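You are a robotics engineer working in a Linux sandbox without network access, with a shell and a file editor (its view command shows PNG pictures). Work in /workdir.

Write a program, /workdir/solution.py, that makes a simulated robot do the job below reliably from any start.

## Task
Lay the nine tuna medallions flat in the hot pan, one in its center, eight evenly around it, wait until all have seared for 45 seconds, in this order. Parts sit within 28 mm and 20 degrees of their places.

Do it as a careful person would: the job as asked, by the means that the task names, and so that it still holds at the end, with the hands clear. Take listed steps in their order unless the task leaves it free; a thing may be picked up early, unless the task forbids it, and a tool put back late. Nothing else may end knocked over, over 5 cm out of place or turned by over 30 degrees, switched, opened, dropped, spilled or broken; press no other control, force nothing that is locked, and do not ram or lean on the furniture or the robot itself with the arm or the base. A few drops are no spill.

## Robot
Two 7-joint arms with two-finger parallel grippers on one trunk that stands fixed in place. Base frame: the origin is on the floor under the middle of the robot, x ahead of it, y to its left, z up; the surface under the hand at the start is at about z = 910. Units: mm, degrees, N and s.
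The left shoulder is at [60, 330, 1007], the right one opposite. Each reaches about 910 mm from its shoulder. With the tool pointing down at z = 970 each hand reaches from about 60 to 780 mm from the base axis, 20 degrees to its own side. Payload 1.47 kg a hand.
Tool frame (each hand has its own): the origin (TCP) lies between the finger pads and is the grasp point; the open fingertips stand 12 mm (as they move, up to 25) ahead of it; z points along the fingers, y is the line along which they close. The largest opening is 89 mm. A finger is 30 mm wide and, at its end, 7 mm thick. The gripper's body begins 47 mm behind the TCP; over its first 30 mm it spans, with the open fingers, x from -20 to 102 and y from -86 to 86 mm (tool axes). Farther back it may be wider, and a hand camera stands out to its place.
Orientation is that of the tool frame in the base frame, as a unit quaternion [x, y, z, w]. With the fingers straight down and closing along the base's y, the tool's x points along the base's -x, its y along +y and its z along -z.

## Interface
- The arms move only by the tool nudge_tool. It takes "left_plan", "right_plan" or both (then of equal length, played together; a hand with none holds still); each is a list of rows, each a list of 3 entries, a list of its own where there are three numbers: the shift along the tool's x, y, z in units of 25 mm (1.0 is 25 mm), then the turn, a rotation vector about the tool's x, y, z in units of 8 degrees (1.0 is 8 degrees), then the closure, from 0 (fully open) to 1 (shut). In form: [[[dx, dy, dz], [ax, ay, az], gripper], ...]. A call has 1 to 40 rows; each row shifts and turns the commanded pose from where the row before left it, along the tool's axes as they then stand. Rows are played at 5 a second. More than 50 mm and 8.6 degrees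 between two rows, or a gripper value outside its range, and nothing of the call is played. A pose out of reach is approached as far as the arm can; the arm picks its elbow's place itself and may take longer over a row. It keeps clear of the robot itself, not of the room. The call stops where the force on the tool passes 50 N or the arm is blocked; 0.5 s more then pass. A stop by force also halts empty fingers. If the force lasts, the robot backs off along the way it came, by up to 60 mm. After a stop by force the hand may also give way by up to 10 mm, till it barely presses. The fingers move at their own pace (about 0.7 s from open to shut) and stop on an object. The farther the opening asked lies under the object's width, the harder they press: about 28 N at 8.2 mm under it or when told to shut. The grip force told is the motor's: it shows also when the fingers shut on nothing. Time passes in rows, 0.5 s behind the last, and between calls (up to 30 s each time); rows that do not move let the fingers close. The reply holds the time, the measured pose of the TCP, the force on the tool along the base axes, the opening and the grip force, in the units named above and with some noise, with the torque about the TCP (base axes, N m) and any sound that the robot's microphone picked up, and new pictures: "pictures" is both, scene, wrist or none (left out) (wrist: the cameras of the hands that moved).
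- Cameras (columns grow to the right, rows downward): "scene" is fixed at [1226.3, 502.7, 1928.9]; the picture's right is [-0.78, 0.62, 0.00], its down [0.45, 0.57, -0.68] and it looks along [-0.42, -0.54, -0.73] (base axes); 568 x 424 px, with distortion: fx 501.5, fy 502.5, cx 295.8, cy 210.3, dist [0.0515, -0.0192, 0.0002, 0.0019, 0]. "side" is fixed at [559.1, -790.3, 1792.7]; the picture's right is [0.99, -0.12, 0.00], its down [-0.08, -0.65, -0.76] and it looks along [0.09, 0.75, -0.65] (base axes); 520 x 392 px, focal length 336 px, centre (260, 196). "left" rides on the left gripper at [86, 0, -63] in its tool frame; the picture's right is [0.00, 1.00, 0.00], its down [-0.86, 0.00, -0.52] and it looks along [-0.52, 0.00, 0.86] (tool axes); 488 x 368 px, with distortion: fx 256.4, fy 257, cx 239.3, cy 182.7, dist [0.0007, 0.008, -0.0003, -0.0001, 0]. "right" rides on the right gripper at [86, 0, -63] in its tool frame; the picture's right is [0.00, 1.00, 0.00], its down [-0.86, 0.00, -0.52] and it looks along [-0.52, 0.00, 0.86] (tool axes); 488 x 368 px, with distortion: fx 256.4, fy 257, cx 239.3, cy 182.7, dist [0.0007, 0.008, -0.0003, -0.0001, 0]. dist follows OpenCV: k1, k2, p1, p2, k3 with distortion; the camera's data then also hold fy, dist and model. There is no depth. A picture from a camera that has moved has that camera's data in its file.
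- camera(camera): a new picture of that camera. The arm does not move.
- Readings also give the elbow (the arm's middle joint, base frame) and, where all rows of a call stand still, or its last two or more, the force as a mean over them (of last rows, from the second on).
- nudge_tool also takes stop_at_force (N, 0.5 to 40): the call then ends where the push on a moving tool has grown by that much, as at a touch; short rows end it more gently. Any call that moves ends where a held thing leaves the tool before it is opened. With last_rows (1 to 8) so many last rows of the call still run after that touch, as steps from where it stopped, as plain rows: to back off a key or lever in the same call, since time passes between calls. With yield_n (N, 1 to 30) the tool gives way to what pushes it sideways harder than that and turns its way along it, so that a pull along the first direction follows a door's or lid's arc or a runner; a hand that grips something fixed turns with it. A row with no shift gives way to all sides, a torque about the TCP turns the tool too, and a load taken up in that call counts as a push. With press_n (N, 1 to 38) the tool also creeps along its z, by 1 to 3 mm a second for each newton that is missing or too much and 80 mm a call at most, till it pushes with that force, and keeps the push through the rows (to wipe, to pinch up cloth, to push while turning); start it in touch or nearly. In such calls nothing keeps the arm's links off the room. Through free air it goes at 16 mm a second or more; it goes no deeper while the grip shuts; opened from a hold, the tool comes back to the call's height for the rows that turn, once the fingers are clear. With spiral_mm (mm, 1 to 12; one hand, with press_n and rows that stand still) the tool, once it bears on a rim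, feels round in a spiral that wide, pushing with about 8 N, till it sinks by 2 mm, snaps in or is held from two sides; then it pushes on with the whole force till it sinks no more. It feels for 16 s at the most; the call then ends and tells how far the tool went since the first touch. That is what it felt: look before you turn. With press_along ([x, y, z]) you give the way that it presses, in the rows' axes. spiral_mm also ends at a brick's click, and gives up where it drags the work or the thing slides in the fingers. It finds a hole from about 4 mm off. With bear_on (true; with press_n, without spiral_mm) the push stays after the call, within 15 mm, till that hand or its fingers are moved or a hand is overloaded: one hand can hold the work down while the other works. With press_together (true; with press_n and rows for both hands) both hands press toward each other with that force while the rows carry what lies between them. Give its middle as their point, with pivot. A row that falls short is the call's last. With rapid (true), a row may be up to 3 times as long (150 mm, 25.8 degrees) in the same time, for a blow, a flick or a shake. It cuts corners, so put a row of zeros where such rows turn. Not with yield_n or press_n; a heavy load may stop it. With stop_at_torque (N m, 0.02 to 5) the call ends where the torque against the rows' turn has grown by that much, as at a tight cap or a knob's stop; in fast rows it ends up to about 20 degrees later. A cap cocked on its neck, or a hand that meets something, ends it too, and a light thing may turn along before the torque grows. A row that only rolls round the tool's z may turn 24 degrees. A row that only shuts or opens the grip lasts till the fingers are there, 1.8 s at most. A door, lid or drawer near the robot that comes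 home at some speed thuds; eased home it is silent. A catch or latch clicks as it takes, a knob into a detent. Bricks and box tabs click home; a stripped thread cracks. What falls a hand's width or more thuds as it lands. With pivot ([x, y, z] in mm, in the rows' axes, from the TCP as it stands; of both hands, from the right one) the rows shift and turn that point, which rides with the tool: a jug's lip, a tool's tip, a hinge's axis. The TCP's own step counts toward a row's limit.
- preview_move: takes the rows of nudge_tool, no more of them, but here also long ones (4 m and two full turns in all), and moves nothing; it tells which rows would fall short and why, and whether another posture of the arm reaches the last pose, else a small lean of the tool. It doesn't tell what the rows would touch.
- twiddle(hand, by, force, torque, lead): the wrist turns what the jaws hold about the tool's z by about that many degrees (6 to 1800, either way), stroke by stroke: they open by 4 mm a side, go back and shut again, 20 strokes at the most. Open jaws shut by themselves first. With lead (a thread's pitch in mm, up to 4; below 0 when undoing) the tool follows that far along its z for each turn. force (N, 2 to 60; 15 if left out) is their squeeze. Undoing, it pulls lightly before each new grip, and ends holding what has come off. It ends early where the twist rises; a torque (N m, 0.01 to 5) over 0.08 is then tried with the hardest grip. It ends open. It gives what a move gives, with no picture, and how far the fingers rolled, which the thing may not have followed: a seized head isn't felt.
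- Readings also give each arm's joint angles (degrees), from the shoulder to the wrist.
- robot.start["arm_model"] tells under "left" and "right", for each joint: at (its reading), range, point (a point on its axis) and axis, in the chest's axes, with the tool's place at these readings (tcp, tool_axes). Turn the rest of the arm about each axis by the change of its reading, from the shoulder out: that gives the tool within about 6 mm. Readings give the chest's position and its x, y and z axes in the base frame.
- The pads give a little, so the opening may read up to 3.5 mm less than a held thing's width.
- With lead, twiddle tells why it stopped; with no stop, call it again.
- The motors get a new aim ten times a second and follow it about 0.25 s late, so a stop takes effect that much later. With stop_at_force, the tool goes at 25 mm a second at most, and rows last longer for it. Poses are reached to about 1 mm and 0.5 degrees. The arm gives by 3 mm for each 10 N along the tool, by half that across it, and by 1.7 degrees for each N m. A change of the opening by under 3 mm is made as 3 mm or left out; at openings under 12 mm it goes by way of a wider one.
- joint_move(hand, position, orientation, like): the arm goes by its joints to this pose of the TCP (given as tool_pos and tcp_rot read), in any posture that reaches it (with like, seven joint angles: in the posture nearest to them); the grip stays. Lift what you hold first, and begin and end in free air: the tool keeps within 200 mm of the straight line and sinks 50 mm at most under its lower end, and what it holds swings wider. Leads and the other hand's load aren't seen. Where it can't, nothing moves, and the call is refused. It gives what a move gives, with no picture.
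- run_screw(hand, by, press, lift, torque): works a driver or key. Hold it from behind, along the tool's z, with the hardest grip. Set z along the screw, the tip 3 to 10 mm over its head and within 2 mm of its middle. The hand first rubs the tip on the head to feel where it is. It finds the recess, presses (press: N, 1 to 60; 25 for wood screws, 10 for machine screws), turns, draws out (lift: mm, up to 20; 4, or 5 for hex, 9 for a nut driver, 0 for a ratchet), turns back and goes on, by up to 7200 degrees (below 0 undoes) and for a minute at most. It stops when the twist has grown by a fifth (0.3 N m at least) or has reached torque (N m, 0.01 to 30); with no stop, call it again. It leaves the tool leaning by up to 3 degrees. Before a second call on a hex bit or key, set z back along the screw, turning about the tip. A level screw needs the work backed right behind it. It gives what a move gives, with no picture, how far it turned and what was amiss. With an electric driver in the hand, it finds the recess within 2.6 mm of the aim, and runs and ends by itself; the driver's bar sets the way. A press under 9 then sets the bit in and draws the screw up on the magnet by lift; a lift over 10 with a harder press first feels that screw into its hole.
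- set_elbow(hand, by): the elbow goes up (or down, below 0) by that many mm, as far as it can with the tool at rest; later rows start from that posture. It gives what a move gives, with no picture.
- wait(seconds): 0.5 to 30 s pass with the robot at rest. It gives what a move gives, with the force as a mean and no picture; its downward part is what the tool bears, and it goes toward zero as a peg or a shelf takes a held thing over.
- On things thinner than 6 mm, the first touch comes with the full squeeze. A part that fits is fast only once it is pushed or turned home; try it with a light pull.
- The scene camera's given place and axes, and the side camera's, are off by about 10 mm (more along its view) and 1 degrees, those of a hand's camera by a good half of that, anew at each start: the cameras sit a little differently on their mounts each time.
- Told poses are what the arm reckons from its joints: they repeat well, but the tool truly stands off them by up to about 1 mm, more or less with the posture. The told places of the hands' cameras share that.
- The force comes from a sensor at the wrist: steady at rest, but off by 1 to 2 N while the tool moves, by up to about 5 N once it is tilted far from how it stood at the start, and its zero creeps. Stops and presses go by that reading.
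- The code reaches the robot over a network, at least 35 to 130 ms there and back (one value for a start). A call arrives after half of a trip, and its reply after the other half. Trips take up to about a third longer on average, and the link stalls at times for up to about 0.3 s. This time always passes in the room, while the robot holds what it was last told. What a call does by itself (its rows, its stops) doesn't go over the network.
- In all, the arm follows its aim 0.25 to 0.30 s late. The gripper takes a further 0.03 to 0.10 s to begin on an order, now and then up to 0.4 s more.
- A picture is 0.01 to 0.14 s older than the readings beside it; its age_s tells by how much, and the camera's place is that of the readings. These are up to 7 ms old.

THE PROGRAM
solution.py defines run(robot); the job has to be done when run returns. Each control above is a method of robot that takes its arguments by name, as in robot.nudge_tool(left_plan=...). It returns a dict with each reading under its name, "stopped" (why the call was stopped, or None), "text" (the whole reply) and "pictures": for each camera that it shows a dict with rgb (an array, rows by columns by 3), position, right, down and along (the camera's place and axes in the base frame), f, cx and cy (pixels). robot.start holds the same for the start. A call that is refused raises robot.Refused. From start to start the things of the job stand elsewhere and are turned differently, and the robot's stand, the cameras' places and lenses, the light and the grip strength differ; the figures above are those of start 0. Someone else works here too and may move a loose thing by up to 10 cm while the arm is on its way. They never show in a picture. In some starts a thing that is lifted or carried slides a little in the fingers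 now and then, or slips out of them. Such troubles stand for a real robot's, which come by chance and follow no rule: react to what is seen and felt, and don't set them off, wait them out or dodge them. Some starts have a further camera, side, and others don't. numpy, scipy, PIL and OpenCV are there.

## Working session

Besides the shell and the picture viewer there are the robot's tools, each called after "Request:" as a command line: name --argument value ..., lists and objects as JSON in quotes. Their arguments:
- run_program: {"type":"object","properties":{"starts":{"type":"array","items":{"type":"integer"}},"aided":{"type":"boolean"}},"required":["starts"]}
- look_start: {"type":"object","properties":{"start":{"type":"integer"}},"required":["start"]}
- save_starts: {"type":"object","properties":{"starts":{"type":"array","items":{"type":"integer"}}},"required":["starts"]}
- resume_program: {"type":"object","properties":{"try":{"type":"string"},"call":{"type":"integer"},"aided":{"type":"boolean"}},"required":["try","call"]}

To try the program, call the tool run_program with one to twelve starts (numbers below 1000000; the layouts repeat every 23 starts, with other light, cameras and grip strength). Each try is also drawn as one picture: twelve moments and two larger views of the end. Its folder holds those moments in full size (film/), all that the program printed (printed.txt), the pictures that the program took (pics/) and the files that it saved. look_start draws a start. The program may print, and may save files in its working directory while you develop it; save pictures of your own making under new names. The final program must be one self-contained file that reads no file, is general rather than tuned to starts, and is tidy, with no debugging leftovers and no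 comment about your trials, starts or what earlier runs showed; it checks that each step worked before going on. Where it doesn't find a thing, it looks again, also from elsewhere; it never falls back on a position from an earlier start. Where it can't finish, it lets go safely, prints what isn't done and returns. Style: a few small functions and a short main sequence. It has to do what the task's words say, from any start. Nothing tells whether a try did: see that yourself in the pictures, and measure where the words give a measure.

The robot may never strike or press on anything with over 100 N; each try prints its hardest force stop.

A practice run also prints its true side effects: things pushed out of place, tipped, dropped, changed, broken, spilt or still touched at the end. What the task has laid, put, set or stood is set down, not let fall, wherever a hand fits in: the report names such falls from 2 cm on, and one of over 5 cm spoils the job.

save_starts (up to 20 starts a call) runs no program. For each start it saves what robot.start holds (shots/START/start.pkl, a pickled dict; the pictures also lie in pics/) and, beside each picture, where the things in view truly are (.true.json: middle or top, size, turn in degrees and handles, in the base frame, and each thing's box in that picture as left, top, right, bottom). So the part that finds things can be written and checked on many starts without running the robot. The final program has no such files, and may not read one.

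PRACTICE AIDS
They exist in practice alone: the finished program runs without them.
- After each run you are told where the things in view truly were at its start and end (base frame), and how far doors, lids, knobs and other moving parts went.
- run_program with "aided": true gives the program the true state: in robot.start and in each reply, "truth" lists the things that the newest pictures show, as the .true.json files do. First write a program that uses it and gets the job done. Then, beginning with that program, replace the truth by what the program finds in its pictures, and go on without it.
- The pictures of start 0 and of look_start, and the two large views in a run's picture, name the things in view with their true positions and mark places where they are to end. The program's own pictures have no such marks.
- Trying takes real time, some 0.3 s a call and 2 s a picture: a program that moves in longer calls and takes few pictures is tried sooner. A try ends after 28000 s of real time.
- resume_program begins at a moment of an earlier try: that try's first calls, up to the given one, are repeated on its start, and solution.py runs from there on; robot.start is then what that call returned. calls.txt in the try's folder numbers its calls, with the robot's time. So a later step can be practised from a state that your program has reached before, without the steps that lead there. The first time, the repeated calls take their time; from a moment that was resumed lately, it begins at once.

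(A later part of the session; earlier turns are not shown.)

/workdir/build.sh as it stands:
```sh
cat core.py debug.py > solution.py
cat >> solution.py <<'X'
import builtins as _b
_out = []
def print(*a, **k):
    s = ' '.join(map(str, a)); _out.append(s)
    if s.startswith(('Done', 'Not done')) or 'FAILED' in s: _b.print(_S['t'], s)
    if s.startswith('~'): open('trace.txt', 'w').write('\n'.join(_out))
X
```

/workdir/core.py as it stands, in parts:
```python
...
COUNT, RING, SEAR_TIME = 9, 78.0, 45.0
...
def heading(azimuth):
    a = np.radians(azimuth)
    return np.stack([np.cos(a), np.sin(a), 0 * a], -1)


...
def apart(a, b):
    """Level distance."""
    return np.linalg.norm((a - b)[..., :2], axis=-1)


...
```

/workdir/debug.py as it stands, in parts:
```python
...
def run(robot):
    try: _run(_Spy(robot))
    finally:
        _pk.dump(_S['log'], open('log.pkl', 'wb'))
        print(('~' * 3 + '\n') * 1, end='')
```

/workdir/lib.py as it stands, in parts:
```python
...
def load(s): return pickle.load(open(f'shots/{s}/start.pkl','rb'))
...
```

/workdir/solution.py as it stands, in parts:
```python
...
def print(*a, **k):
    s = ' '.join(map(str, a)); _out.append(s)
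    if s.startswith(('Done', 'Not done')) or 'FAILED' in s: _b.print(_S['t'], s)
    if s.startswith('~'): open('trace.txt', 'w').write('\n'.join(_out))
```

```bash
cd /workdir; cp core.py core_v2.py; ls runs/013_start0; awk '/> [0-9.]+ transfer/{n++} n>=2 && n<=3' runs/013_start0/trace.txt | cut -c1-150; for s in 0 13 8; do echo == $s; grep -E 'transfer|STOP|sound|heard|reach| 0 \[' runs/013_start$s/trace.txt | cut -c1-130; done
```

```text
calls.txt
film
film.png
log.pkl
pics
printed.txt
solution.py
trace.txt
> 57.1 transfer 1: (391,-36 e0) 1 right
> 57.1 pick right [390.8 -36.3 914. ] 111.6 57.5
    . 61.7 r 12 [ 395.2  -47.9 1006.5] F[ 0.8 -0.3  0.1] w55.6 0.1 q[-74  52 102 134   8  49 -86] 
    . 65.0 r 13 [396.5 -47.2 947. ] F[0.7 0.  0.3] w55.6 0.1 q[-69  54  94 137   6  44 -91] 
    . 66.1 r 1 [396.6 -47.3 947.1] F[0.7 0.  0.7] w40.3 4.5 q[-69  54  94 137   6  44 -91] 
    . 67.1 r 2 [396.9 -47.9 987.1] F[ 0.4  0.2 -0.2] w40.3 4.3 q[-72  53 100 135   7  48 -87] 
> 67.1 carry right 
    . 71.5 r 13 [ 890.3  -42.5 1048.1] F[ 0.2  0.4 -0.1] w40.3 4.5 q[20 59 -2 43  4 21 -2] 
> 71.5 pan_in_place right
> 71.5 carry right 
> 71.5 set_down right [906.  -37.6 968.3] 
    . 75.9 r 18 [905.5 -36.3 969.2] F[0.  0.2 0.9] w40.3 4.8 q[20 72 -2 32  3 18 -2] 
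    . 77.7 r 1 [905.5 -36.4 968.7] F[0.  0.2 0.2] w48.1 0.1 q[20 72 -2 33  3 18 -2] 
    . 79.2 r 4 [ 890.3  -41.4 1050.8] F[0.4 0.3 0. ] w48.1 0.1 q[20 59 -2 42  3 21 -2] 
> 79.2 check_pan right
    . 80.8 r 4 [ 759.9  -48.7 1060.4] F[0.2 0.2 0. ] w88.7 0.0 q[24 27 -2 86  2 21 -1] 
< check_pan pan [867.   -6.  935.5] 9: (317,114 e2)(319,-37 e0)(462,-35 e1)(389,114 e3)(461,41 e1)(390,39 e1)(460,116 e3)(916,-34 e2)(864,-7 e2) 
> 80.8 slide right 1
> 80.8 stroke right  
    . 82.4 r 3 [ 860.   -53.8 1048.7] F[ 0.4  0.  -0.2] w14.0 0.0 q[20 55 -2 41  2 39 -1] 
    . 86.5 r 17 [877.7 -47.1 976.3] F[0.1 0.1 0.2] w14.0 0.1 q[20 64 -2 38  2 33  0] 
    . 88.7 r 8 [905.6 -37.4 972.6] F[-0.4 -0.1  0.6] w14.0 0.2 q[20 70 -2 38  2 12  0] 
    . 90.7 r 3 [ 895.3  -41.9 1049.6] F[-0.1  0.3  0.3] w14.0 0.0 q[20 60 -2 43  2 17 -1] 
> 90.7 check_pan right
    . 92.2 r 4 [ 759.2  -49.2 1058.6] F[ 0.1  0.2 -0.2] w88.7 0.1 q[22 27 -1 87  2 21 -2] 
< check_pan pan [867.   -6.  935.5] 9: (317,114 e2)(319,-37 e0)(462,-35 e1)(389,114 e3)(461,41 e1)(390,39 e1)(460,116 e3)(942,-26 e1)(865,-6 e1) 
> 92.2 transfer 1: (461,41 e1) 2 left
    . 96.8 r 16 [ 388.3 -558.6 1201.7] F[ 0.  -0.2  0.4] w88.7 0.0 q[  0 -20 -28  98  -5  91 -28] 
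> 96.8 pick left [460.8  40.7 914. ] -105.8 57.5
    . 100.6 l 15 [ 464.6   51.9 1008. ] F[-0.2 -0.6 -0.1] w56.0 0.2 q[   2    4   10  119   60   76 -120] 
    . 104.1 l 14 [465.8  51.3 946.8] F[-0.5 -0.2 -0.2] w56.0 0.0 q[   2    9   10  122   61   70 -127] 
    . 105.4 l 1 [465.8  51.4 946.9] F[-0.3 -0.1  0.1] w40.9 4.5 q[   2    9   10  122   61   70 -127] 
    . 106.5 l 2 [466.4  51.6 986.7] F[-0.1 -0.1 -1.1] w40.9 4.3 q[   2    6   10  120   60   74 -123] 
> 106.5 carry left 
    . 109.9 l 13 [ 886.7   43.  1052.4] F[-0.2 -0.6 -0.8] w40.9 3.9 q[ 36  64 -40  41  32  26   4] 
> 109.9 pan_in_place left
> 109.9 carry left 
> 109.9 set_down left [900.4  39.3 968.3] 
    . 114.8 l 19 [901.6  40.1 970. ] F[ 0.3 -0.5  0.3] w40.9 4.0 q[ 32  74 -38  35  31  21   7] STOP in row 19 (left hand): the force on the tool chan
    . 115.8 l 1 [901.6  40.2 969.8] F[ 0.2 -0.5 -0.4] w48.4 0.1 q[ 32  74 -38  35  31  21   7] 
    . 117.5 l 4 [ 888.    45.3 1051.3] F[ 0.6 -0.5 -0.4] w48.4 0.2 q[ 35  64 -38  41  30  25   5] 
> 117.5 check_pan left
    . 118.9 l 4 [ 759.8   38.7 1059.1] F[ 0.5 -0.9 -0.6] w88.4 0.0 q[ 47  32 -31  83  32  26 -20] 
< check_pan pan [867.   -6.  935.5] 9: (317,114 e2)(319,-37 e0)(462,-35 e1)(389,114 e3)(390,39 e1)(460,116 e3)(942,-27 e2)(865,-8 e3)(913,38 e2) 
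> 118.9 slide left 2
> 118.9 stroke left  
    . 120.5 l 3 [ 858.8   46.1 1050.3] F[-0.2  0.3 -0.4] w14.0 0.0 q[ 37  61 -41  40  26  41  12] 
    . 124.5 l 17 [872.   42.4 974.6] F[ 0.2 -0.6 -0.5] w14.0 0.1 q[ 37  66 -39  43  27  32  12] 
    . 126.3 l 6 [894.9  35.9 972.3] F[-0.4 -0.6 -0.1] w14.0 0.0 q[ 37  72 -43  42  27  17  17] 
    . 127.7 l 3 [ 886.9   40.4 1051.5] F[-0.1 -0.4 -0.1] w14.0 0.0 q[ 38  65 -42  43  25  23  14] 
> 127.7 check_pan left
    . 129.4 l 4 [ 760.2   37.6 1058.9] F[ 0.2 -0.6 -0.3] w88.7 0.1 q[ 46  32 -30  83  30  26 -19] 
< check_pan pan [867.   -6.  935.5] 9: (317,114 e2)(319,-37 e0)(462,-35 e1)(389,114 e3)(390,39 e1)(460,116 e3)(943,-27 e2)(935,33 e2)(866,-8 e4) 
== 0
    . 3.4 l 0 [ 387.1  559.4 1197.5] F[ 0.2 -0.5 -0.4] w88.7 0.0 q[-36 -17  -3  99   6  90 -38] 
    . 6.2 r 0 [ 387.4 -559.7 1196.9] F[ 0.  -0.1  0.2] w88.7 0.2 q[-36 -17  -2  99   6  90 -38] 
> 31.9 transfer 1: (318,38 e1) 0 right
> 57.1 transfer 1: (391,-36 e0) 1 right
> 92.2 transfer 1: (461,41 e1) 2 left
    . 114.8 l 19 [901.6  40.1 970. ] F[ 0.3 -0.5  0.3] w40.9 4.0 q[ 32  74 -38  35  31  21   7] STOP in row 19 (left hand): the fo
> 129.4 transfer 1: (460,116 e3) 3 left
    . 150.3 l 17 [877.1  66.  976.2] F[ 0.4 -0.6  0.5] w41.2 4.9 q[ 25  67 -26  31  33  43 -36] STOP in row 17 (left hand): the fo
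> 156.7 transfer 1: (462,-35 e1) 4 left
    . 173.6 l 18 [823.6  57.1 973.6] F[ 0.  -0.4 -0.3] w40.3 3.5 q[ 30  57 -27  45  33  52 -34] STOP in row 18 (left hand): the fo
> 177.2 transfer 1: (317,114 e2) 5 left
    . 195.1 l 18 [791.8  12.5 972.4] F[ 0.3 -0.4  0.4] w40.9 4.3 q[ 39  54 -29  53  22  49   3] STOP in row 18 (left hand): the fo
> 199.7 transfer 1: (390,39 e1) 8 right
    . 228.8 r 18 [896.  -67.7 975.1] F[ 0.6 -0.2  1.2] w40.3 4.0 q[ 34  76 -54  31  39  35  -2] STOP in row 18 (right hand): the f
> 233.1 transfer 1: (389,114 e3) 7 right
    . 253.5 r 18 [844.1 -74.6 976.5] F[0.5 0.2 0.8] w41.2 4.5 q[ 40  63 -48  46  34  47 -11] STOP in row 18 (right hand): the forc
> 257.0 transfer 1: (319,-37 e0) 6 right
    . 298.8 r 0 [ 387.7 -559.  1197.1] F[ 0.6 -0.2  0.6] w88.7 0.0 q[-36 -18  -2  99   6  90 -38] 
== 13
    . 3.2 l 0 [ 387.3  559.6 1196.6] F[0.2 0.2 0. ] w88.8 0.1 q[-37 -17  -2  99   6  91 -38] 
    . 6.3 r 0 [ 387.6 -560.2 1197. ] F[-0.3  0.  -0.4] w88.8 0.0 q[-37 -17  -2  99   6  91 -38] 
> 30.8 transfer 1: (377,-132 e3) 0 right
    . 50.9 r 18 [858.5 -55.8 970.5] F[ 0.4 -0.5  0.9] w40.8 4.3 q[  7  56  23  55 -31  28  16] STOP in row 18 (right hand): the fo
> 56.2 transfer 1: (436,26 e2) 1 right
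    . 74.6 r 19 [912.1 -70.9 969.2] F[-0.5 -0.2  0.3] w40.8 5.5 q[  7  72  26  35 -14  19 -14] STOP in row 19 (right hand): the fo
> 91.3 transfer 1: (306,-138 e2) 2 right
    . 114.4 r 19 [893.1  -7.5 968.9] F[-0.1  0.2  0.9] w40.4 3.8 q[ 28  72 -20  34  17  18   3] STOP in row 19 (right hand): the f
> 129.6 transfer 1: (449,-126 e1) 8 right
> 149.9 transfer 1: (299,-63 e2) 3 right
    . 168.6 r 18 [860.2  10.7 974.8] F[-0.2 -0.4 -0.3] w40.0 4.5 q[ 31  67 -35  40  85  41 -59] STOP in row 18 (right hand): the f
    . 169.9 r 2 [860.1   9.2 974.4] F[-0.3 -0.5  0.5] w40.0 4.4 q[ 31  67 -34  41  85  41 -60] STOP in row 2 (right hand): the for
> 176.0 transfer 1: (443,-50 e1) 7 right
> 202.3 transfer 1: (371,-56 e2) 4 right
> 223.8 transfer 1: (292,13 e2) 6 right
> 246.2 transfer 1: (365,19 e1) 5 right
    . 286.1 r 0 [ 387.5 -559.3 1197.3] F[ 0.2 -0.6 -0.5] w88.8 0.1 q[-37 -17  -2  99   6  91 -38] 
== 8
    . 3.3 l 0 [ 387.5  559.2 1197.3] F[ 0.   0.  -0.2] w88.8 0.1 q[-37 -17  -1  99   6  90 -38] 
    . 6.2 r 0 [ 387.9 -560.  1196.7] F[-0.4  0.2 -0.2] w88.8 0.1 q[-36 -17  -2  99   6  91 -38] 
> 31.1 transfer 1: (720,-216 e3) 0 left
    . 52.6 l 18 [697.5 268.1 973.9] F[ 0.1 -0.1 -0.6] w40.0 2.8 q[ 41  16 -32 119  46   4 -37] STOP in row 18 (left hand): the for
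    . 53.7 l 1 [697.1 266.9 973.1] F[ 0.3 -0.2  0. ] w40.0 3.2 q[ 41  16 -32 119  46   4 -37] STOP in row 1 (left hand): the force
> 58.9 transfer 1: (651,-295 e3) 1 left
> 82.2 transfer 1: (576,-302 e2) 2 left
    . 102.1 l 18 [764.  314.5 973. ] F[0.  0.  0.5] w40.4 3.9 q[ 19  26 -20  98  11  23  -1] STOP in row 18 (left hand): the force
> 106.9 transfer 1: (713,-145 e3) 8 left
> 129.3 transfer 1: (644,-223 e3) 3 left
    . 147.9 l 17 [713.5 340.6 972.8] F[ 0.1 -0.1  0.5] w40.4 5.5 q[ 10  17 -11 106  -9  27   7] STOP in row 17 (left hand): the fo
> 152.6 transfer 1: (638,-152 e2) 7 left
> 173.4 transfer 1: (563,-159 e0) 4 left
    . 193.3 l 18 [656.5 329.5 968.4] F[ 0.8 -0.4  1. ] w40.4 2.9 q[-44  28  53  93 -20  63 -22] STOP in row 18 (left hand): the fo
> 198.1 transfer 1: (570,-230 e2) 5 left
    . 215.7 l 18 [627.5 275.7 971.5] F[0.7 0.  0.6] w40.4 5.0 q[-100  -39   92  112   52   54  -34] STOP in row 18 (left hand): th
> 219.7 transfer 1: (727,-288 e4) 6 right
```

View /workdir/runs/013_start0/film.png

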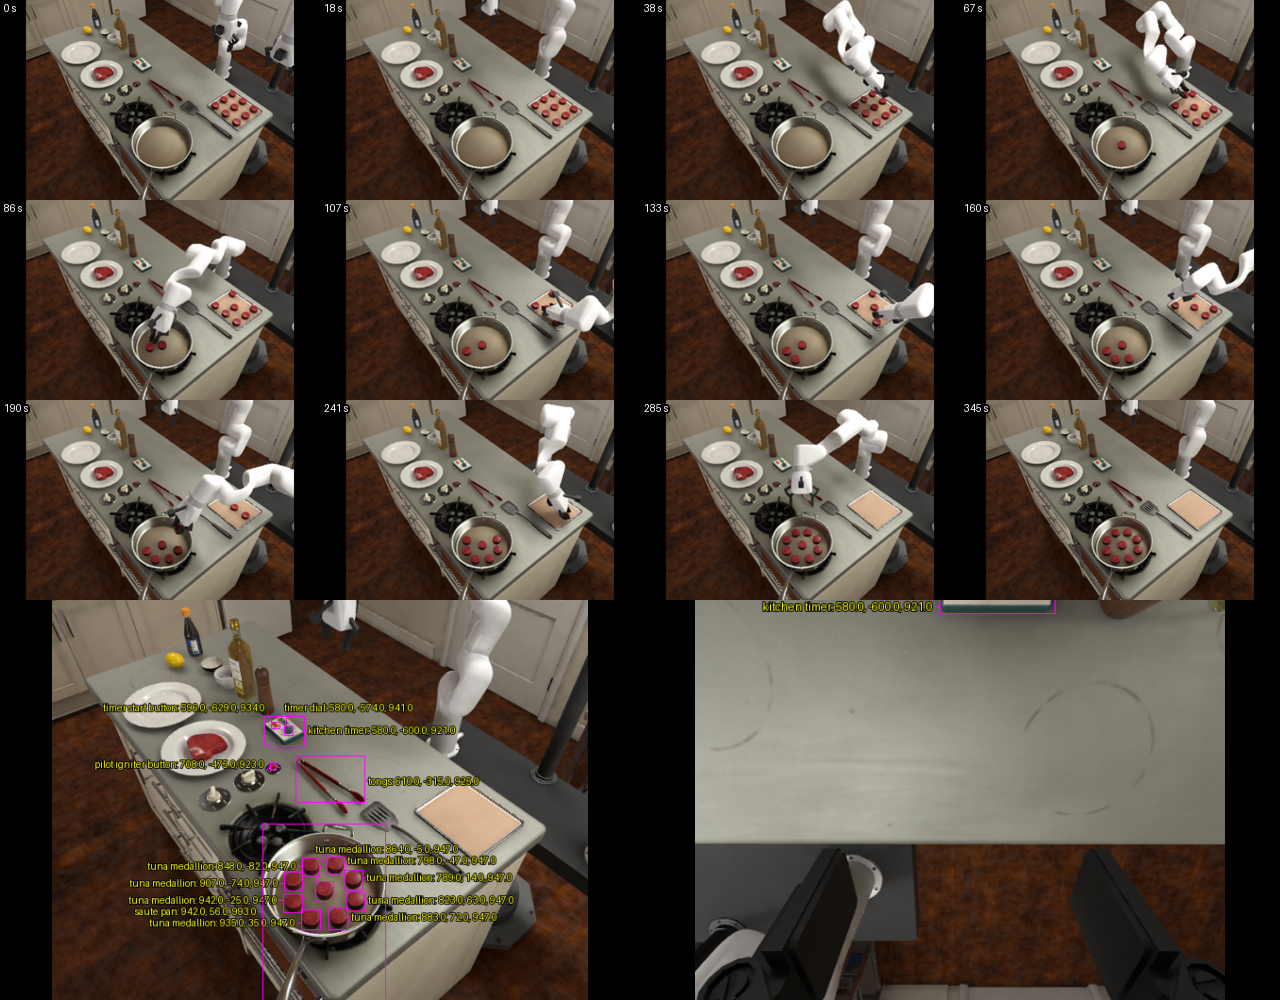

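```bash
cd /workdir && python - <<'E'
d=open('debug.py').read()
d=d.replace("""    finally:
""","""    finally:
        T = robot.camera(camera='scene').get('truth')
        if T:
            M = [t for t in T if t['name'] == 'tuna medallion']; P = [t for t in T if t['name'] == 'saute pan']
            if P and len(M) == 9:
                pan = np.array(P[0]['centre']) - 98 * heading(float(P[0]['yaw'])); X = np.array([t['centre'] for t in M])
                def err(a):
                    D = apart(X[:, None], pan + np.vstack([np.zeros(3), RING * heading(a + np.arange(0, 360, 45))])); return D[linear_sum_assignment(D)].max()
                print('Done? worst', round(min(map(err, range(45))), 1), 'tilt', max(min(t['tilt'], 180 - t['tilt']) for t in M))
""")
open('debug.py','w').write(d)
import json,glob
print(json.load(open(glob.glob('shots/0/pics/*scene.true.json')[0])).__repr__()[:400])
E
sh build.sh
```

```text
{'time_s': 0.0, 'things': [{'name': 'tuna medallion', 'centre': [463.0, -35.0, 925.0], 'size': [42.0, 41.0, 22.0], 'yaw': 91.0, 'tilt': 0, 'foot_top_z': [914.0, 936.0], 'box': [392, 216, 409, 233]}, {'name': 'tuna medallion', 'centre': [462.0, 41.0, 925.0], 'size': [42.0, 41.0, 22.0], 'yaw': 131.0, 'tilt': 0, 'foot_top_z': [914.0, 936.0], 'box': [414, 233, 432, 250]}, {'name': 'tuna medallion', 'c
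```

Request:
run_program --starts '[1,2,3,4,5,6,7,11,16,17]' --aided true

```text
start 1: the program ran to its end; ended at 321 s after 154 calls; force stops 0; side effects: none; picture: runs/014_start1/film.png
truly, at the start (base frame, mm): tuna medallion middle [443.0, 11.0, 925.0], turned 84.0 degrees; tuna medallion middle [450.0, 87.0, 925.0], turned 124.0 degrees; tuna medallion middle [458.0, 162.0, 925.0], turned 164.0 degrees; tuna medallion middle [371.0, 18.0, 925.0], turned -156.0 degrees; tuna medallion middle [379.0, 94.0, 925.0], turned -116.0 degrees; tuna medallion middle [387.0, 170.0, 925.0], turned -76.0 degrees; tuna medallion middle [299.0, 26.0, 925.0], turned -36.0 degrees; tuna medallion middle [307.0, 101.0, 925.0], turned 4.0 degrees; tuna medallion middle [315.0, 177.0, 925.0], turned 44.0 degrees; saute pan middle [942.0, 156.0, 993.0], turned 38.0 degrees; medallion tray middle [379.0, 94.0, 915.0], turned 84.0 degrees; turner middle [570.0, 100.0, 920.0], turned -84.0 degrees
truly, at the end (base frame, mm): tuna medallion middle [943.0, 88.0, 947.0], turned 163.0 degrees; tuna medallion middle [807.0, 49.0, 947.0], turned -129.0 degrees; tuna medallion middle [860.0, 20.0, 947.0], turned -133.0 degrees; tuna medallion middle [820.0, 157.0, 947.0], turned -54.0 degrees; tuna medallion middle [917.0, 35.0, 947.0], turned -13.0 degrees; tuna medallion middle [877.0, 173.0, 947.0], turned 4.0 degrees; tuna medallion middle [791.0, 106.0, 947.0], turned 76.0 degrees; tuna medallion middle [929.0, 145.0, 947.0], turned 115.0 degrees; tuna medallion middle [866.0, 97.0, 947.0], turned 134.0 degrees; saute pan middle [942.0, 156.0, 993.0], turned 38.0 degrees; timer dial middle [580.0, -474.0, 941.0], turned to 0.0 degrees (shut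 0.0, open 240.0); timer start button middle [596.0, -529.0, 934.0], slid to -0.0 (shut 0.0, open 2.0); kitchen timer middle [580.0, -500.0, 921.0], turned 90.0 degrees
truly, parts that move: timer dial turns from 0 (shut) to 240 (open) degrees: 0 at the start, 0 to 0 on the way, 0 at the end; timer start button slides from 0 (shut) to 2 (open) mm: -0 at the start, -0 to -0 on the way, -0 at the end; oven temperature dial turns from 0 (shut) to 260 (open) degrees: 0 at the start, 0 to 0 on the way, 0 at the end
167.1 < pick FAILED
321.0 Done: all 9 medallions lie in their places and have seared for 45 s.
321.0 Done? worst 4.4 tilt 0

start 2: the program ran to its end; ended at 382 s after 196 calls; force stops 0; side effects: none; picture: runs/014_start2/film.png
truly, at the start (base frame, mm): tuna medallion middle [442.0, -108.0, 925.0], turned 83.0 degrees; tuna medallion middle [452.0, -33.0, 925.0], turned 123.0 degrees; tuna medallion middle [461.0, 42.0, 925.0], turned 163.0 degrees; tuna medallion middle [371.0, -99.0, 925.0], turned -157.0 degrees; tuna medallion middle [380.0, -24.0, 925.0], turned -117.0 degrees; tuna medallion middle [390.0, 51.0, 925.0], turned -77.0 degrees; tuna medallion middle [299.0, -90.0, 925.0], turned -37.0 degrees; tuna medallion middle [309.0, -15.0, 925.0], turned 3.0 degrees; tuna medallion middle [319.0, 61.0, 925.0], turned 43.0 degrees; saute pan middle [942.0, 56.0, 993.0], turned 38.0 degrees; medallion tray middle [380.0, -24.0, 915.0], turned 83.0 degrees; turner middle [570.0, 0.0, 920.0], turned -84.0 degrees; tongs middle [610.0, -315.0, 925.0], turned 94.0 degrees
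truly, at the end (base frame, mm): tuna medallion middle [940.0, -26.0, 947.0], turned -5.0 degrees; tuna medallion middle [906.0, -72.0, 947.0], turned 32.0 degrees; tuna medallion middle [883.0, 74.0, 947.0], turned -107.0 degrees; tuna medallion middle [846.0, -81.0, 947.0], turned 118.0 degrees; tuna medallion middle [797.0, -46.0, 947.0], turned 145.0 degrees; tuna medallion middle [822.0, 63.0, 947.0], turned -6.0 degrees; tuna medallion middle [862.0, -4.0, 947.0], turned -132.0 degrees; tuna medallion middle [932.0, 34.0, 947.0], turned 119.0 degrees; tuna medallion middle [786.0, 15.0, 947.0], turned 144.0 degrees; saute pan middle [942.0, 56.0, 993.0], turned 38.0 degrees; timer dial middle [580.0, -574.0, 941.0], turned to 0.0 degrees (shut 0.0, open 240.0); kitchen timer middle [580.0, -600.0, 921.0], turned 90.0 degrees; timer start button middle [596.0, -629.0, 934.0], slid to -0.0 (shut 0.0, open 2.0); tongs middle [610.0, -315.0, 925.0], turned 94.0 degrees; pilot igniter button middle [708.0, -475.0, 923.0], slid to -0.0 (shut 0.0, open 5.0)
truly, parts that move: timer dial turns from 0 (shut) to 240 (open) degrees: 0 at the start, 0 to 0 on the way, 0 at the end; timer start button slides from 0 (shut) to 2 (open) mm: -0 at the start, -0 to -0 on the way, -0 at the end; pilot igniter button slides from 0 (shut) to 5 (open) mm: -0 at the start, -0 to -0 on the way, -0 at the end; oven temperature dial turns from 0 (shut) to 260 (open) degrees: 0 at the start, 0 to 0 on the way, 0 at the end
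252.1 < pick FAILED
286.2 < pick FAILED
298.7 < pick FAILED
382.3 Done: all 9 medallions lie in their places and have seared for 45 s.
382.3 Done? worst 3.1 tilt 0

start 3: the program ran to its end; ended at 362 s after 179 calls; force stops 0; side effects: none; picture: runs/014_start3/film.png
truly, at the start (base frame, mm): tuna medallion middle [439.0, 55.0, 925.0], turned 90.0 degrees; tuna medallion middle [440.0, 131.0, 925.0], turned 130.0 degrees; tuna medallion middle [440.0, 207.0, 925.0], turned 170.0 degrees; tuna medallion middle [367.0, 56.0, 925.0], turned -150.0 degrees; tuna medallion middle [368.0, 132.0, 925.0], turned -110.0 degrees; tuna medallion middle [368.0, 208.0, 925.0], turned -70.0 degrees; tuna medallion middle [295.0, 56.0, 925.0], turned -30.0 degrees; tuna medallion middle [296.0, 132.0, 925.0], turned 10.0 degrees; tuna medallion middle [296.0, 208.0, 925.0], turned 50.0 degrees; saute pan middle [942.0, 156.0, 993.0], turned 38.0 degrees; medallion tray middle [368.0, 132.0, 915.0], turned 90.0 degrees
truly, at the end (base frame, mm): tuna medallion middle [785.0, 106.0, 947.0], turned 178.0 degrees; tuna medallion middle [817.0, 159.0, 947.0], turned -144.0 degrees; tuna medallion middle [861.0, 96.0, 947.0], turned -119.0 degrees; tuna medallion middle [923.0, 144.0, 947.0], turned -41.0 degrees; tuna medallion middle [800.0, 48.0, 947.0], turned -8.0 degrees; tuna medallion middle [854.0, 18.0, 947.0], turned -9.0 degrees; tuna medallion middle [872.0, 172.0, 947.0], turned 74.0 degrees; tuna medallion middle [939.0, 86.0, 947.0], turned 86.0 degrees; tuna medallion middle [910.0, 35.0, 947.0], turned 128.0 degrees; saute pan middle [942.0, 156.0, 993.0], turned 38.0 degrees; timer dial middle [580.0, -474.0, 941.0],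 turned to 0.0 degrees (shut 0.0, open 240.0); timer start button middle [596.0, -529.0, 934.0], slid to -0.0 (shut 0.0, open 2.0); kitchen timer middle [580.0, -500.0, 921.0], turned 90.0 degrees
truly, parts that move: timer dial turns from 0 (shut) to 240 (open) degrees: 0 at the start, 0 to 0 on the way, 0 at the end; timer start button slides from 0 (shut) to 2 (open) mm: -0 at the start, -0 to -0 on the way, -0 at the end
154.0 < pick FAILED
361.4 Done: all 9 medallions lie in their places and have seared for 45 s.
361.4 Done? worst 3.8 tilt 0

start 4: the program ran to its end; ended at 359 s after 172 calls; force stops 0; side effects: none; picture: runs/014_start4/film.png
truly, at the start (base frame, mm): tuna medallion middle [454.0, -28.0, 925.0], turned 89.0 degrees; tuna medallion middle [456.0, 48.0, 925.0], turned 129.0 degrees; tuna medallion middle [458.0, 124.0, 925.0], turned 169.0 degrees; tuna medallion middle [382.0, -26.0, 925.0], turned -151.0 degrees; tuna medallion middle [384.0, 50.0, 925.0], turned -111.0 degrees; tuna medallion middle [386.0, 125.0, 925.0], turned -71.0 degrees; tuna medallion middle [310.0, -25.0, 925.0], turned -31.0 degrees; tuna medallion middle [312.0, 51.0, 925.0], turned 9.0 degrees; tuna medallion middle [314.0, 127.0, 925.0], turned 49.0 degrees; saute pan middle [942.0, 56.0, 993.0], turned 38.0 degrees; medallion tray middle [384.0, 50.0, 915.0], turned 89.0 degrees
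truly, at the end (base frame, mm): tuna medallion middle [940.0, -17.0, 947.0], turned 1.0 degrees; tuna medallion middle [923.0, 45.0, 947.0], turned -146.0 degrees; tuna medallion middle [803.0, -54.0, 947.0], turned 90.0 degrees; tuna medallion middle [862.0, -3.0, 947.0], turned -56.0 degrees; tuna medallion middle [814.0, 58.0, 947.0], turned -30.0 degrees; tuna medallion middle [856.0, -83.0, 947.0], turned -175.0 degrees; tuna medallion middle [871.0, 70.0, 947.0], turned 81.0 degrees; tuna medallion middle [786.0, 7.0, 947.0], turned 112.0 degrees; tuna medallion middle [914.0, -68.0, 947.0], turned -75.0 degrees; saute pan middle [942.0, 56.0, 993.0], turned 38.0 degrees; timer dial middle [580.0, -574.0, 941.0], turned to 0.0 degrees (shut 0.0, open 240.0); kitchen timer middle [580.0, -600.0, 921.0], turned 90.0 degrees; timer start button middle [596.0, -629.0, 934.0], slid to -0.0 (shut 0.0, open 2.0); tongs middle [610.0, -315.0, 925.0], turned 94.0 degrees; pilot igniter button middle [708.0, -475.0, 923.0], slid to -0.0 (shut 0.0, open 5.0)
truly, parts that move: timer dial turns from 0 (shut) to 240 (open) degrees: 0 at the start, 0 to 0 on the way, 0 at the end; timer start button slides from 0 (shut) to 2 (open) mm: -0 at the start, -0 to -0 on the way, -0 at the end; pilot igniter button slides from 0 (shut) to 5 (open) mm: -0 at the start, -0 to -0 on the way, -0 at the end; oven temperature dial turns from 0 (shut) to 260 (open) degrees: 0 at the start, 0 to 0 on the way, 0 at the end
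68.9 < pick FAILED
359.1 Done: all 9 medallions lie in their places and have seared for 45 s.
359.1 Done? worst 4.5 tilt 0

start 5: the program ran to its end; ended at 338 s after 162 calls; force stops 0; side effects: none; picture: runs/014_start5/film.png
truly, at the start (base frame, mm): tuna medallion middle [459.0, -74.0, 925.0], turned 96.0 degrees; tuna medallion middle [450.0, 1.0, 925.0], turned 136.0 degrees; tuna medallion middle [442.0, 77.0, 925.0], turned 176.0 degrees; tuna medallion middle [387.0, -82.0, 925.0], turned -144.0 degrees; tuna medallion middle [379.0, -7.0, 925.0], turned -104.0 degrees; tuna medallion middle [370.0, 69.0, 925.0], turned -64.0 degrees; tuna medallion middle [315.0, -90.0, 925.0], turned -24.0 degrees; tuna medallion middle [307.0, -15.0, 925.0], turned 16.0 degrees; tuna medallion middle [299.0, 61.0, 925.0], turned 56.0 degrees; saute pan middle [942.0, 56.0, 993.0], turned 38.0 degrees; medallion tray middle [379.0, -7.0, 915.0], turned 96.0 degrees; turner middle [570.0, 0.0, 920.0], turned -84.0 degrees; tongs middle [610.0, -315.0, 925.0], turned 94.0 degrees
truly, at the end (base frame, mm): tuna medallion middle [785.0, 15.0, 947.0], turned -172.0 degrees; tuna medallion middle [869.0, -4.0, 947.0], turned 48.0 degrees; tuna medallion middle [879.0, 71.0, 947.0], turned -100.0 degrees; tuna medallion middle [929.0, 35.0, 947.0], turned -24.0 degrees; tuna medallion middle [818.0, 63.0, 947.0], turned -23.0 degrees; tuna medallion middle [801.0, -43.0, 947.0], turned -164.0 degrees; tuna medallion middle [905.0, -71.0, 947.0], turned -125.0 degrees; tuna medallion middle [944.0, -23.0, 947.0], turned -93.0 degrees; tuna medallion middle [845.0, -80.0, 947.0], turned -57.0 degrees; saute pan middle [942.0, 56.0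, 993.0], turned 38.0 degrees; timer dial middle [580.0, -574.0, 941.0], turned to 0.0 degrees (shut 0.0, open 240.0); kitchen timer middle [580.0, -600.0, 921.0], turned 90.0 degrees; timer start button middle [596.0, -629.0, 934.0], slid to -0.0 (shut 0.0, open 2.0); tongs middle [610.0, -315.0, 925.0], turned 94.0 degrees; pilot igniter button middle [708.0, -475.0, 923.0], slid to -0.0 (shut 0.0, open 5.0)
truly, parts that move: timer dial turns from 0 (shut) to 240 (open) degrees: 0 at the start, 0 to 0 on the way, 0 at the end; timer start button slides from 0 (shut) to 2 (open) mm: -0 at the start, -0 to -0 on the way, -0 at the end; pilot igniter button slides from 0 (shut) to 5 (open) mm: -0 at the start, -0 to -0 on the way, -0 at the end; oven temperature dial turns from 0 (shut) to 260 (open) degrees: 0 at the start, 0 to 0 on the way, 0 at the end
338.2 Done: all 9 medallions lie in their places and have seared for 45 s.
338.2 Done? worst 4.7 tilt 0

start 6: the program ran to its end; ended at 344 s after 171 calls; force stops 0; side effects: none; picture: runs/014_start6/film.png
truly, at the start (base frame, mm): tuna medallion middle [455.0, 3.0, 925.0], turned 89.0 degrees; tuna medallion middle [456.0, 79.0, 925.0], turned 129.0 degrees; tuna medallion middle [458.0, 155.0, 925.0], turned 169.0 degrees; tuna medallion middle [383.0, 4.0, 925.0], turned -151.0 degrees; tuna medallion middle [384.0, 80.0, 925.0], turned -111.0 degrees; tuna medallion middle [386.0, 156.0, 925.0], turned -71.0 degrees; tuna medallion middle [311.0, 5.0, 925.0], turned -31.0 degrees; tuna medallion middle [312.0, 81.0, 925.0], turned 9.0 degrees; tuna medallion middle [314.0, 157.0, 925.0], turned 49.0 degrees; saute pan middle [942.0, 156.0, 993.0], turned 38.0 degrees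; medallion tray middle [384.0, 80.0, 915.0], turned 89.0 degrees; turner middle [570.0, 100.0, 920.0], turned -84.0 degrees
truly, at the end (base frame, mm): tuna medallion middle [943.0, 97.0, 947.0], turned 167.0 degrees; tuna medallion middle [784.0, 98.0, 947.0], turned -141.0 degrees; tuna medallion middle [810.0, 151.0, 947.0], turned -112.0 degrees; tuna medallion middle [862.0, 22.0, 947.0], turned -56.0 degrees; tuna medallion middle [810.0, 44.0, 947.0], turned -20.0 degrees; tuna medallion middle [915.0, 46.0, 947.0], turned 17.0 degrees; tuna medallion middle [863.0, 99.0, 947.0], turned 76.0 degrees; tuna medallion middle [916.0, 155.0, 947.0], turned 136.0 degrees; tuna medallion middle [862.0, 175.0, 947.0], turned 143.0 degrees; saute pan middle [942.0, 156.0, 993.0], turned 38.0 degrees; timer dial middle [580.0, -474.0, 941.0], turned to 0.0 degrees (shut 0.0, open 240.0); timer start button middle [596.0, -529.0, 934.0], slid to -0.0 (shut 0.0, open 2.0); kitchen timer middle [580.0, -500.0, 921.0], turned 90.0 degrees
truly, parts that move: timer dial turns from 0 (shut) to 240 (open) degrees: 0 at the start, 0 to 0 on the way, 0 at the end; timer start button slides from 0 (shut) to 2 (open) mm: -0 at the start, -0 to -0 on the way, -0 at the end; oven temperature dial turns from 0 (shut) to 260 (open) degrees: 0 at the start, 0 to 0 on the way, 0 at the end
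253.0 < pick FAILED
343.5 Done: all 9 medallions lie in their places and have seared for 45 s.
343.5 Done? worst 7.4 tilt 0

start 7: the program ran to its end; ended at 317 s after 152 calls; force stops 0; side effects: none; picture: runs/014_start7/film.png
truly, at the start (base frame, mm): tuna medallion middle [442.0, -21.0, 925.0], turned 87.0 degrees; tuna medallion middle [445.0, 55.0, 925.0], turned 127.0 degrees; tuna medallion middle [449.0, 131.0, 925.0], turned 167.0 degrees; tuna medallion middle [370.0, -17.0, 925.0], turned -153.0 degrees; tuna medallion middle [374.0, 58.0, 925.0], turned -113.0 degrees; tuna medallion middle [377.0, 134.0, 925.0], turned -73.0 degrees; tuna medallion middle [298.0, -14.0, 925.0], turned -33.0 degrees; tuna medallion middle [302.0, 62.0, 925.0], turned 7.0 degrees; tuna medallion middle [306.0, 138.0, 925.0], turned 47.0 degrees; saute pan middle [942.0, 56.0, 993.0], turned 38.0 degrees; medallion tray middle [374.0, 58.0, 915.0], turned 87.0 degrees; turner middle [570.0, 0.0, 920.0], turned -84.0 degrees; tongs middle [610.0, -315.0, 925.0], turned 94.0 degrees
truly, at the end (base frame, mm): tuna medallion middle [884.0, -78.0, 947.0], turned -2.0 degrees; tuna medallion middle [903.0, 61.0, 947.0], turned -142.0 degrees; tuna medallion middle [938.0, 13.0, 947.0], turned -115.0 degrees; tuna medallion middle [821.0, -73.0, 947.0], turned 130.0 degrees; tuna medallion middle [926.0, -48.0, 947.0], turned 149.0 degrees; tuna medallion middle [864.0, -5.0, 947.0], turned 180.0 degrees; tuna medallion middle [786.0, -26.0, 947.0], turned -132.0 degrees; tuna medallion middle [846.0, 71.0, 947.0], turned 105.0 degrees; tuna medallion middle [799.0, 35.0, 947.0], turned 123.0 degrees; saute pan middle [942.0, 56.0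, 993.0], turned 38.0 degrees; timer dial middle [580.0, -574.0, 941.0], turned to 0.0 degrees (shut 0.0, open 240.0); kitchen timer middle [580.0, -600.0, 921.0], turned 90.0 degrees; tongs middle [610.0, -315.0, 925.0], turned 94.0 degrees; pilot igniter button middle [708.0, -475.0, 923.0], slid to -0.0 (shut 0.0, open 5.0)
truly, parts that move: timer dial turns from 0 (shut) to 240 (open) degrees: 0 at the start, 0 to 0 on the way, 0 at the end; pilot igniter button slides from 0 (shut) to 5 (open) mm: -0 at the start, -0 to -0 on the way, -0 at the end; oven temperature dial turns from 0 (shut) to 260 (open) degrees: 0 at the start, 0 to 0 on the way, 0 at the end
317.1 Done: all 9 medallions lie in their places and have seared for 45 s.
317.1 Done? worst 5.4 tilt 0

start 11: the program ran to its end; ended at 443 s after 219 calls; force stops 0; side effects: none; picture: runs/014_start11/film.png
truly, at the start (base frame, mm): tuna medallion middle [722.0, -149.0, 925.0], turned 177.0 degrees; tuna medallion middle [646.0, -145.0, 925.0], turned -143.0 degrees; tuna medallion middle [570.0, -140.0, 925.0], turned -103.0 degrees; tuna medallion middle [718.0, -221.0, 925.0], turned -63.0 degrees; tuna medallion middle [642.0, -217.0, 925.0], turned -23.0 degrees; tuna medallion middle [566.0, -212.0, 925.0], turned 17.0 degrees; tuna medallion middle [714.0, -293.0, 925.0], turned 57.0 degrees; tuna medallion middle [638.0, -288.0, 925.0], turned 97.0 degrees; tuna medallion middle [562.0, -284.0, 925.0], turned 137.0 degrees; saute pan middle [644.0, 342.0, 993.0], turned 128.0 degrees
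truly, at the end (base frame, mm): tuna medallion middle [752.0, 202.0, 947.0], turned 177.0 degrees; tuna medallion middle [626.0, 274.0, 947.0], turned -129.0 degrees; tuna medallion middle [657.0, 325.0, 947.0], turned -157.0 degrees; tuna medallion middle [782.0, 253.0, 947.0], turned -37.0 degrees; tuna medallion middle [766.0, 311.0, 947.0], turned -2.0 degrees; tuna medallion middle [714.0, 340.0, 947.0], turned 81.0 degrees; tuna medallion middle [646.0, 218.0, 947.0], turned 22.0 degrees; tuna medallion middle [702.0, 265.0, 947.0], turned 137.0 degrees; tuna medallion middle [692.0, 188.0, 947.0], turned 154.0 degrees; saute pan middle [644.0, 342.0, 993.0], turned 128.0 degrees
81.2 < pick FAILED
443.1 Done: all 9 medallions lie in their places and have seared for 45 s.
443.1 Done? worst 3.4 tilt 0

start 16: the program ran to its end; ended at 317 s after 152 calls; force stops 0; side effects: none; picture: runs/014_start16/film.png
truly, at the start (base frame, mm): tuna medallion middle [464.0, -128.0, 925.0], turned 91.0 degrees; tuna medallion middle [463.0, -52.0, 925.0], turned 131.0 degrees; tuna medallion middle [461.0, 24.0, 925.0], turned 171.0 degrees; tuna medallion middle [392.0, -130.0, 925.0], turned -149.0 degrees; tuna medallion middle [391.0, -54.0, 925.0], turned -109.0 degrees; tuna medallion middle [389.0, 22.0, 925.0], turned -69.0 degrees; tuna medallion middle [320.0, -131.0, 925.0], turned -29.0 degrees; tuna medallion middle [319.0, -55.0, 925.0], turned 11.0 degrees; tuna medallion middle [317.0, 21.0, 925.0], turned 51.0 degrees; saute pan middle [942.0, -44.0, 993.0], turned 38.0 degrees; medallion tray middle [391.0, -54.0, 915.0], turned 91.0 degrees; turner middle [570.0, -100.0, 920.0], turned -84.0 degrees; tongs middle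 [610.0, -415.0, 925.0], turned 94.0 degrees
truly, at the end (base frame, mm): tuna medallion middle [807.0, -59.0, 947.0], turned -4.0 degrees; tuna medallion middle [930.0, -155.0, 947.0], turned 27.0 degrees; tuna medallion middle [875.0, -184.0, 947.0], turned 48.0 degrees; tuna medallion middle [918.0, -45.0, 947.0], turned 120.0 degrees; tuna medallion middle [791.0, -117.0, 947.0], turned 125.0 degrees; tuna medallion middle [867.0, -106.0, 947.0], turned -170.0 degrees; tuna medallion middle [944.0, -96.0, 947.0], turned -105.0 degrees; tuna medallion middle [860.0, -30.0, 947.0], turned -74.0 degrees; tuna medallion middle [820.0, -166.0, 947.0], turned -62.0 degrees; saute pan middle [942.0, -44.0, 993.0], turned 38.0 degrees; timer dial middle [580.0, -674.0, 941.0], turned to 0.0 degrees (shut 0.0, open 240.0); kitchen timer middle [580.0, -700.0, 921.0], turned 90.0 degrees; tongs middle [610.0, -415.0, 925.0], turned 94.0 degrees; timer start button middle [596.0, -729.0, 934.0], slid to -0.0 (shut 0.0, open 2.0); pilot igniter button middle [708.0, -575.0, 923.0], slid to -0.0 (shut 0.0, open 5.0)
truly, parts that move: timer dial turns from 0 (shut) to 240 (open) degrees: 0 at the start, 0 to 0 on the way, 0 at the end; timer start button slides from 0 (shut) to 2 (open) mm: -0 at the start, -0 to -0 on the way, -0 at the end; pilot igniter button slides from 0 (shut) to 5 (open) mm: -0 at the start, -0 to -0 on the way, -0 at the end; oven temperature dial turns from 0 (shut) to 260 (open) degrees: 0 at the start, 0 to 0 on the way, 0 at the end; oven mode dial turns from 0 (shut) to 270 (open) degrees: 0 at the start, 0 to 0 on the way, 0 at the end
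185.7 < pick FAILED
316.6 Done: all 9 medallions lie in their places and have seared for 45 s.
316.6 Done? worst 5.6 tilt 0

start 17: the program ran to its end; ended at 331 s after 166 calls; force stops 0; side effects: none; picture: runs/014_start17/film.png
truly, at the start (base frame, mm): tuna medallion middle [457.0, -137.0, 925.0], turned 95.0 degrees; tuna medallion middle [451.0, -61.0, 925.0], turned 135.0 degrees; tuna medallion middle [445.0, 15.0, 925.0], turned 175.0 degrees; tuna medallion middle [385.0, -143.0, 925.0], turned -145.0 degrees; tuna medallion middle [379.0, -67.0, 925.0], turned -105.0 degrees; tuna medallion middle [373.0, 9.0, 925.0], turned -65.0 degrees; tuna medallion middle [313.0, -148.0, 925.0], turned -25.0 degrees; tuna medallion middle [307.0, -73.0, 925.0], turned 15.0 degrees; tuna medallion middle [301.0, 3.0, 925.0], turned 55.0 degrees; saute pan middle [942.0, -44.0, 993.0], turned 38.0 degrees; medallion tray middle [379.0, -67.0, 915.0], turned 95.0 degrees; turner middle [570.0, -100.0, 920.0], turned -84.0 degrees; tongs middle [610.0, -415.0, 925.0], turned 94.0 degrees
truly, at the end (base frame, mm): tuna medallion middle [816.0, -164.0, 947.0], turned 4.0 degrees; tuna medallion middle [802.0, -55.0, 947.0], turned 28.0 degrees; tuna medallion middle [942.0, -93.0, 947.0], turned 95.0 degrees; tuna medallion middle [872.0, -181.0, 947.0], turned 130.0 degrees; tuna medallion middle [856.0, -27.0, 947.0], turned 177.0 degrees; tuna medallion middle [863.0, -102.0, 947.0], turned -166.0 degrees; tuna medallion middle [924.0, -154.0, 947.0], turned -130.0 degrees; tuna medallion middle [912.0, -42.0, 947.0], turned -84.0 degrees; tuna medallion middle [786.0, -113.0, 947.0], turned -53.0 degrees; saute pan middle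 [942.0, -44.0, 993.0], turned 38.0 degrees; timer dial middle [580.0, -674.0, 941.0], turned to 0.0 degrees (shut 0.0, open 240.0); kitchen timer middle [580.0, -700.0, 921.0], turned 90.0 degrees; tongs middle [610.0, -415.0, 925.0], turned 94.0 degrees; timer start button middle [596.0, -729.0, 934.0], slid to -0.0 (shut 0.0, open 2.0); pilot igniter button middle [708.0, -575.0, 923.0], slid to -0.0 (shut 0.0, open 5.0)
truly, parts that move: timer dial turns from 0 (shut) to 240 (open) degrees: 0 at the start, 0 to 0 on the way, 0 at the end; timer start button slides from 0 (shut) to 2 (open) mm: -0 at the start, -0 to -0 on the way, -0 at the end; pilot igniter button slides from 0 (shut) to 5 (open) mm: -0 at the start, -0 to -0 on the way, -0 at the end; oven temperature dial turns from 0 (shut) to 260 (open) degrees: 0 at the start, 0 to 0 on the way, 0 at the end; oven mode dial turns from 0 (shut) to 270 (open) degrees: 0 at the start, 0 to 0 on the way, 0 at the end
196.4 < pick FAILED
330.6 Done: all 9 medallions lie in their places and have seared for 45 s.
330.6 Done? worst 2.9 tilt 0
```

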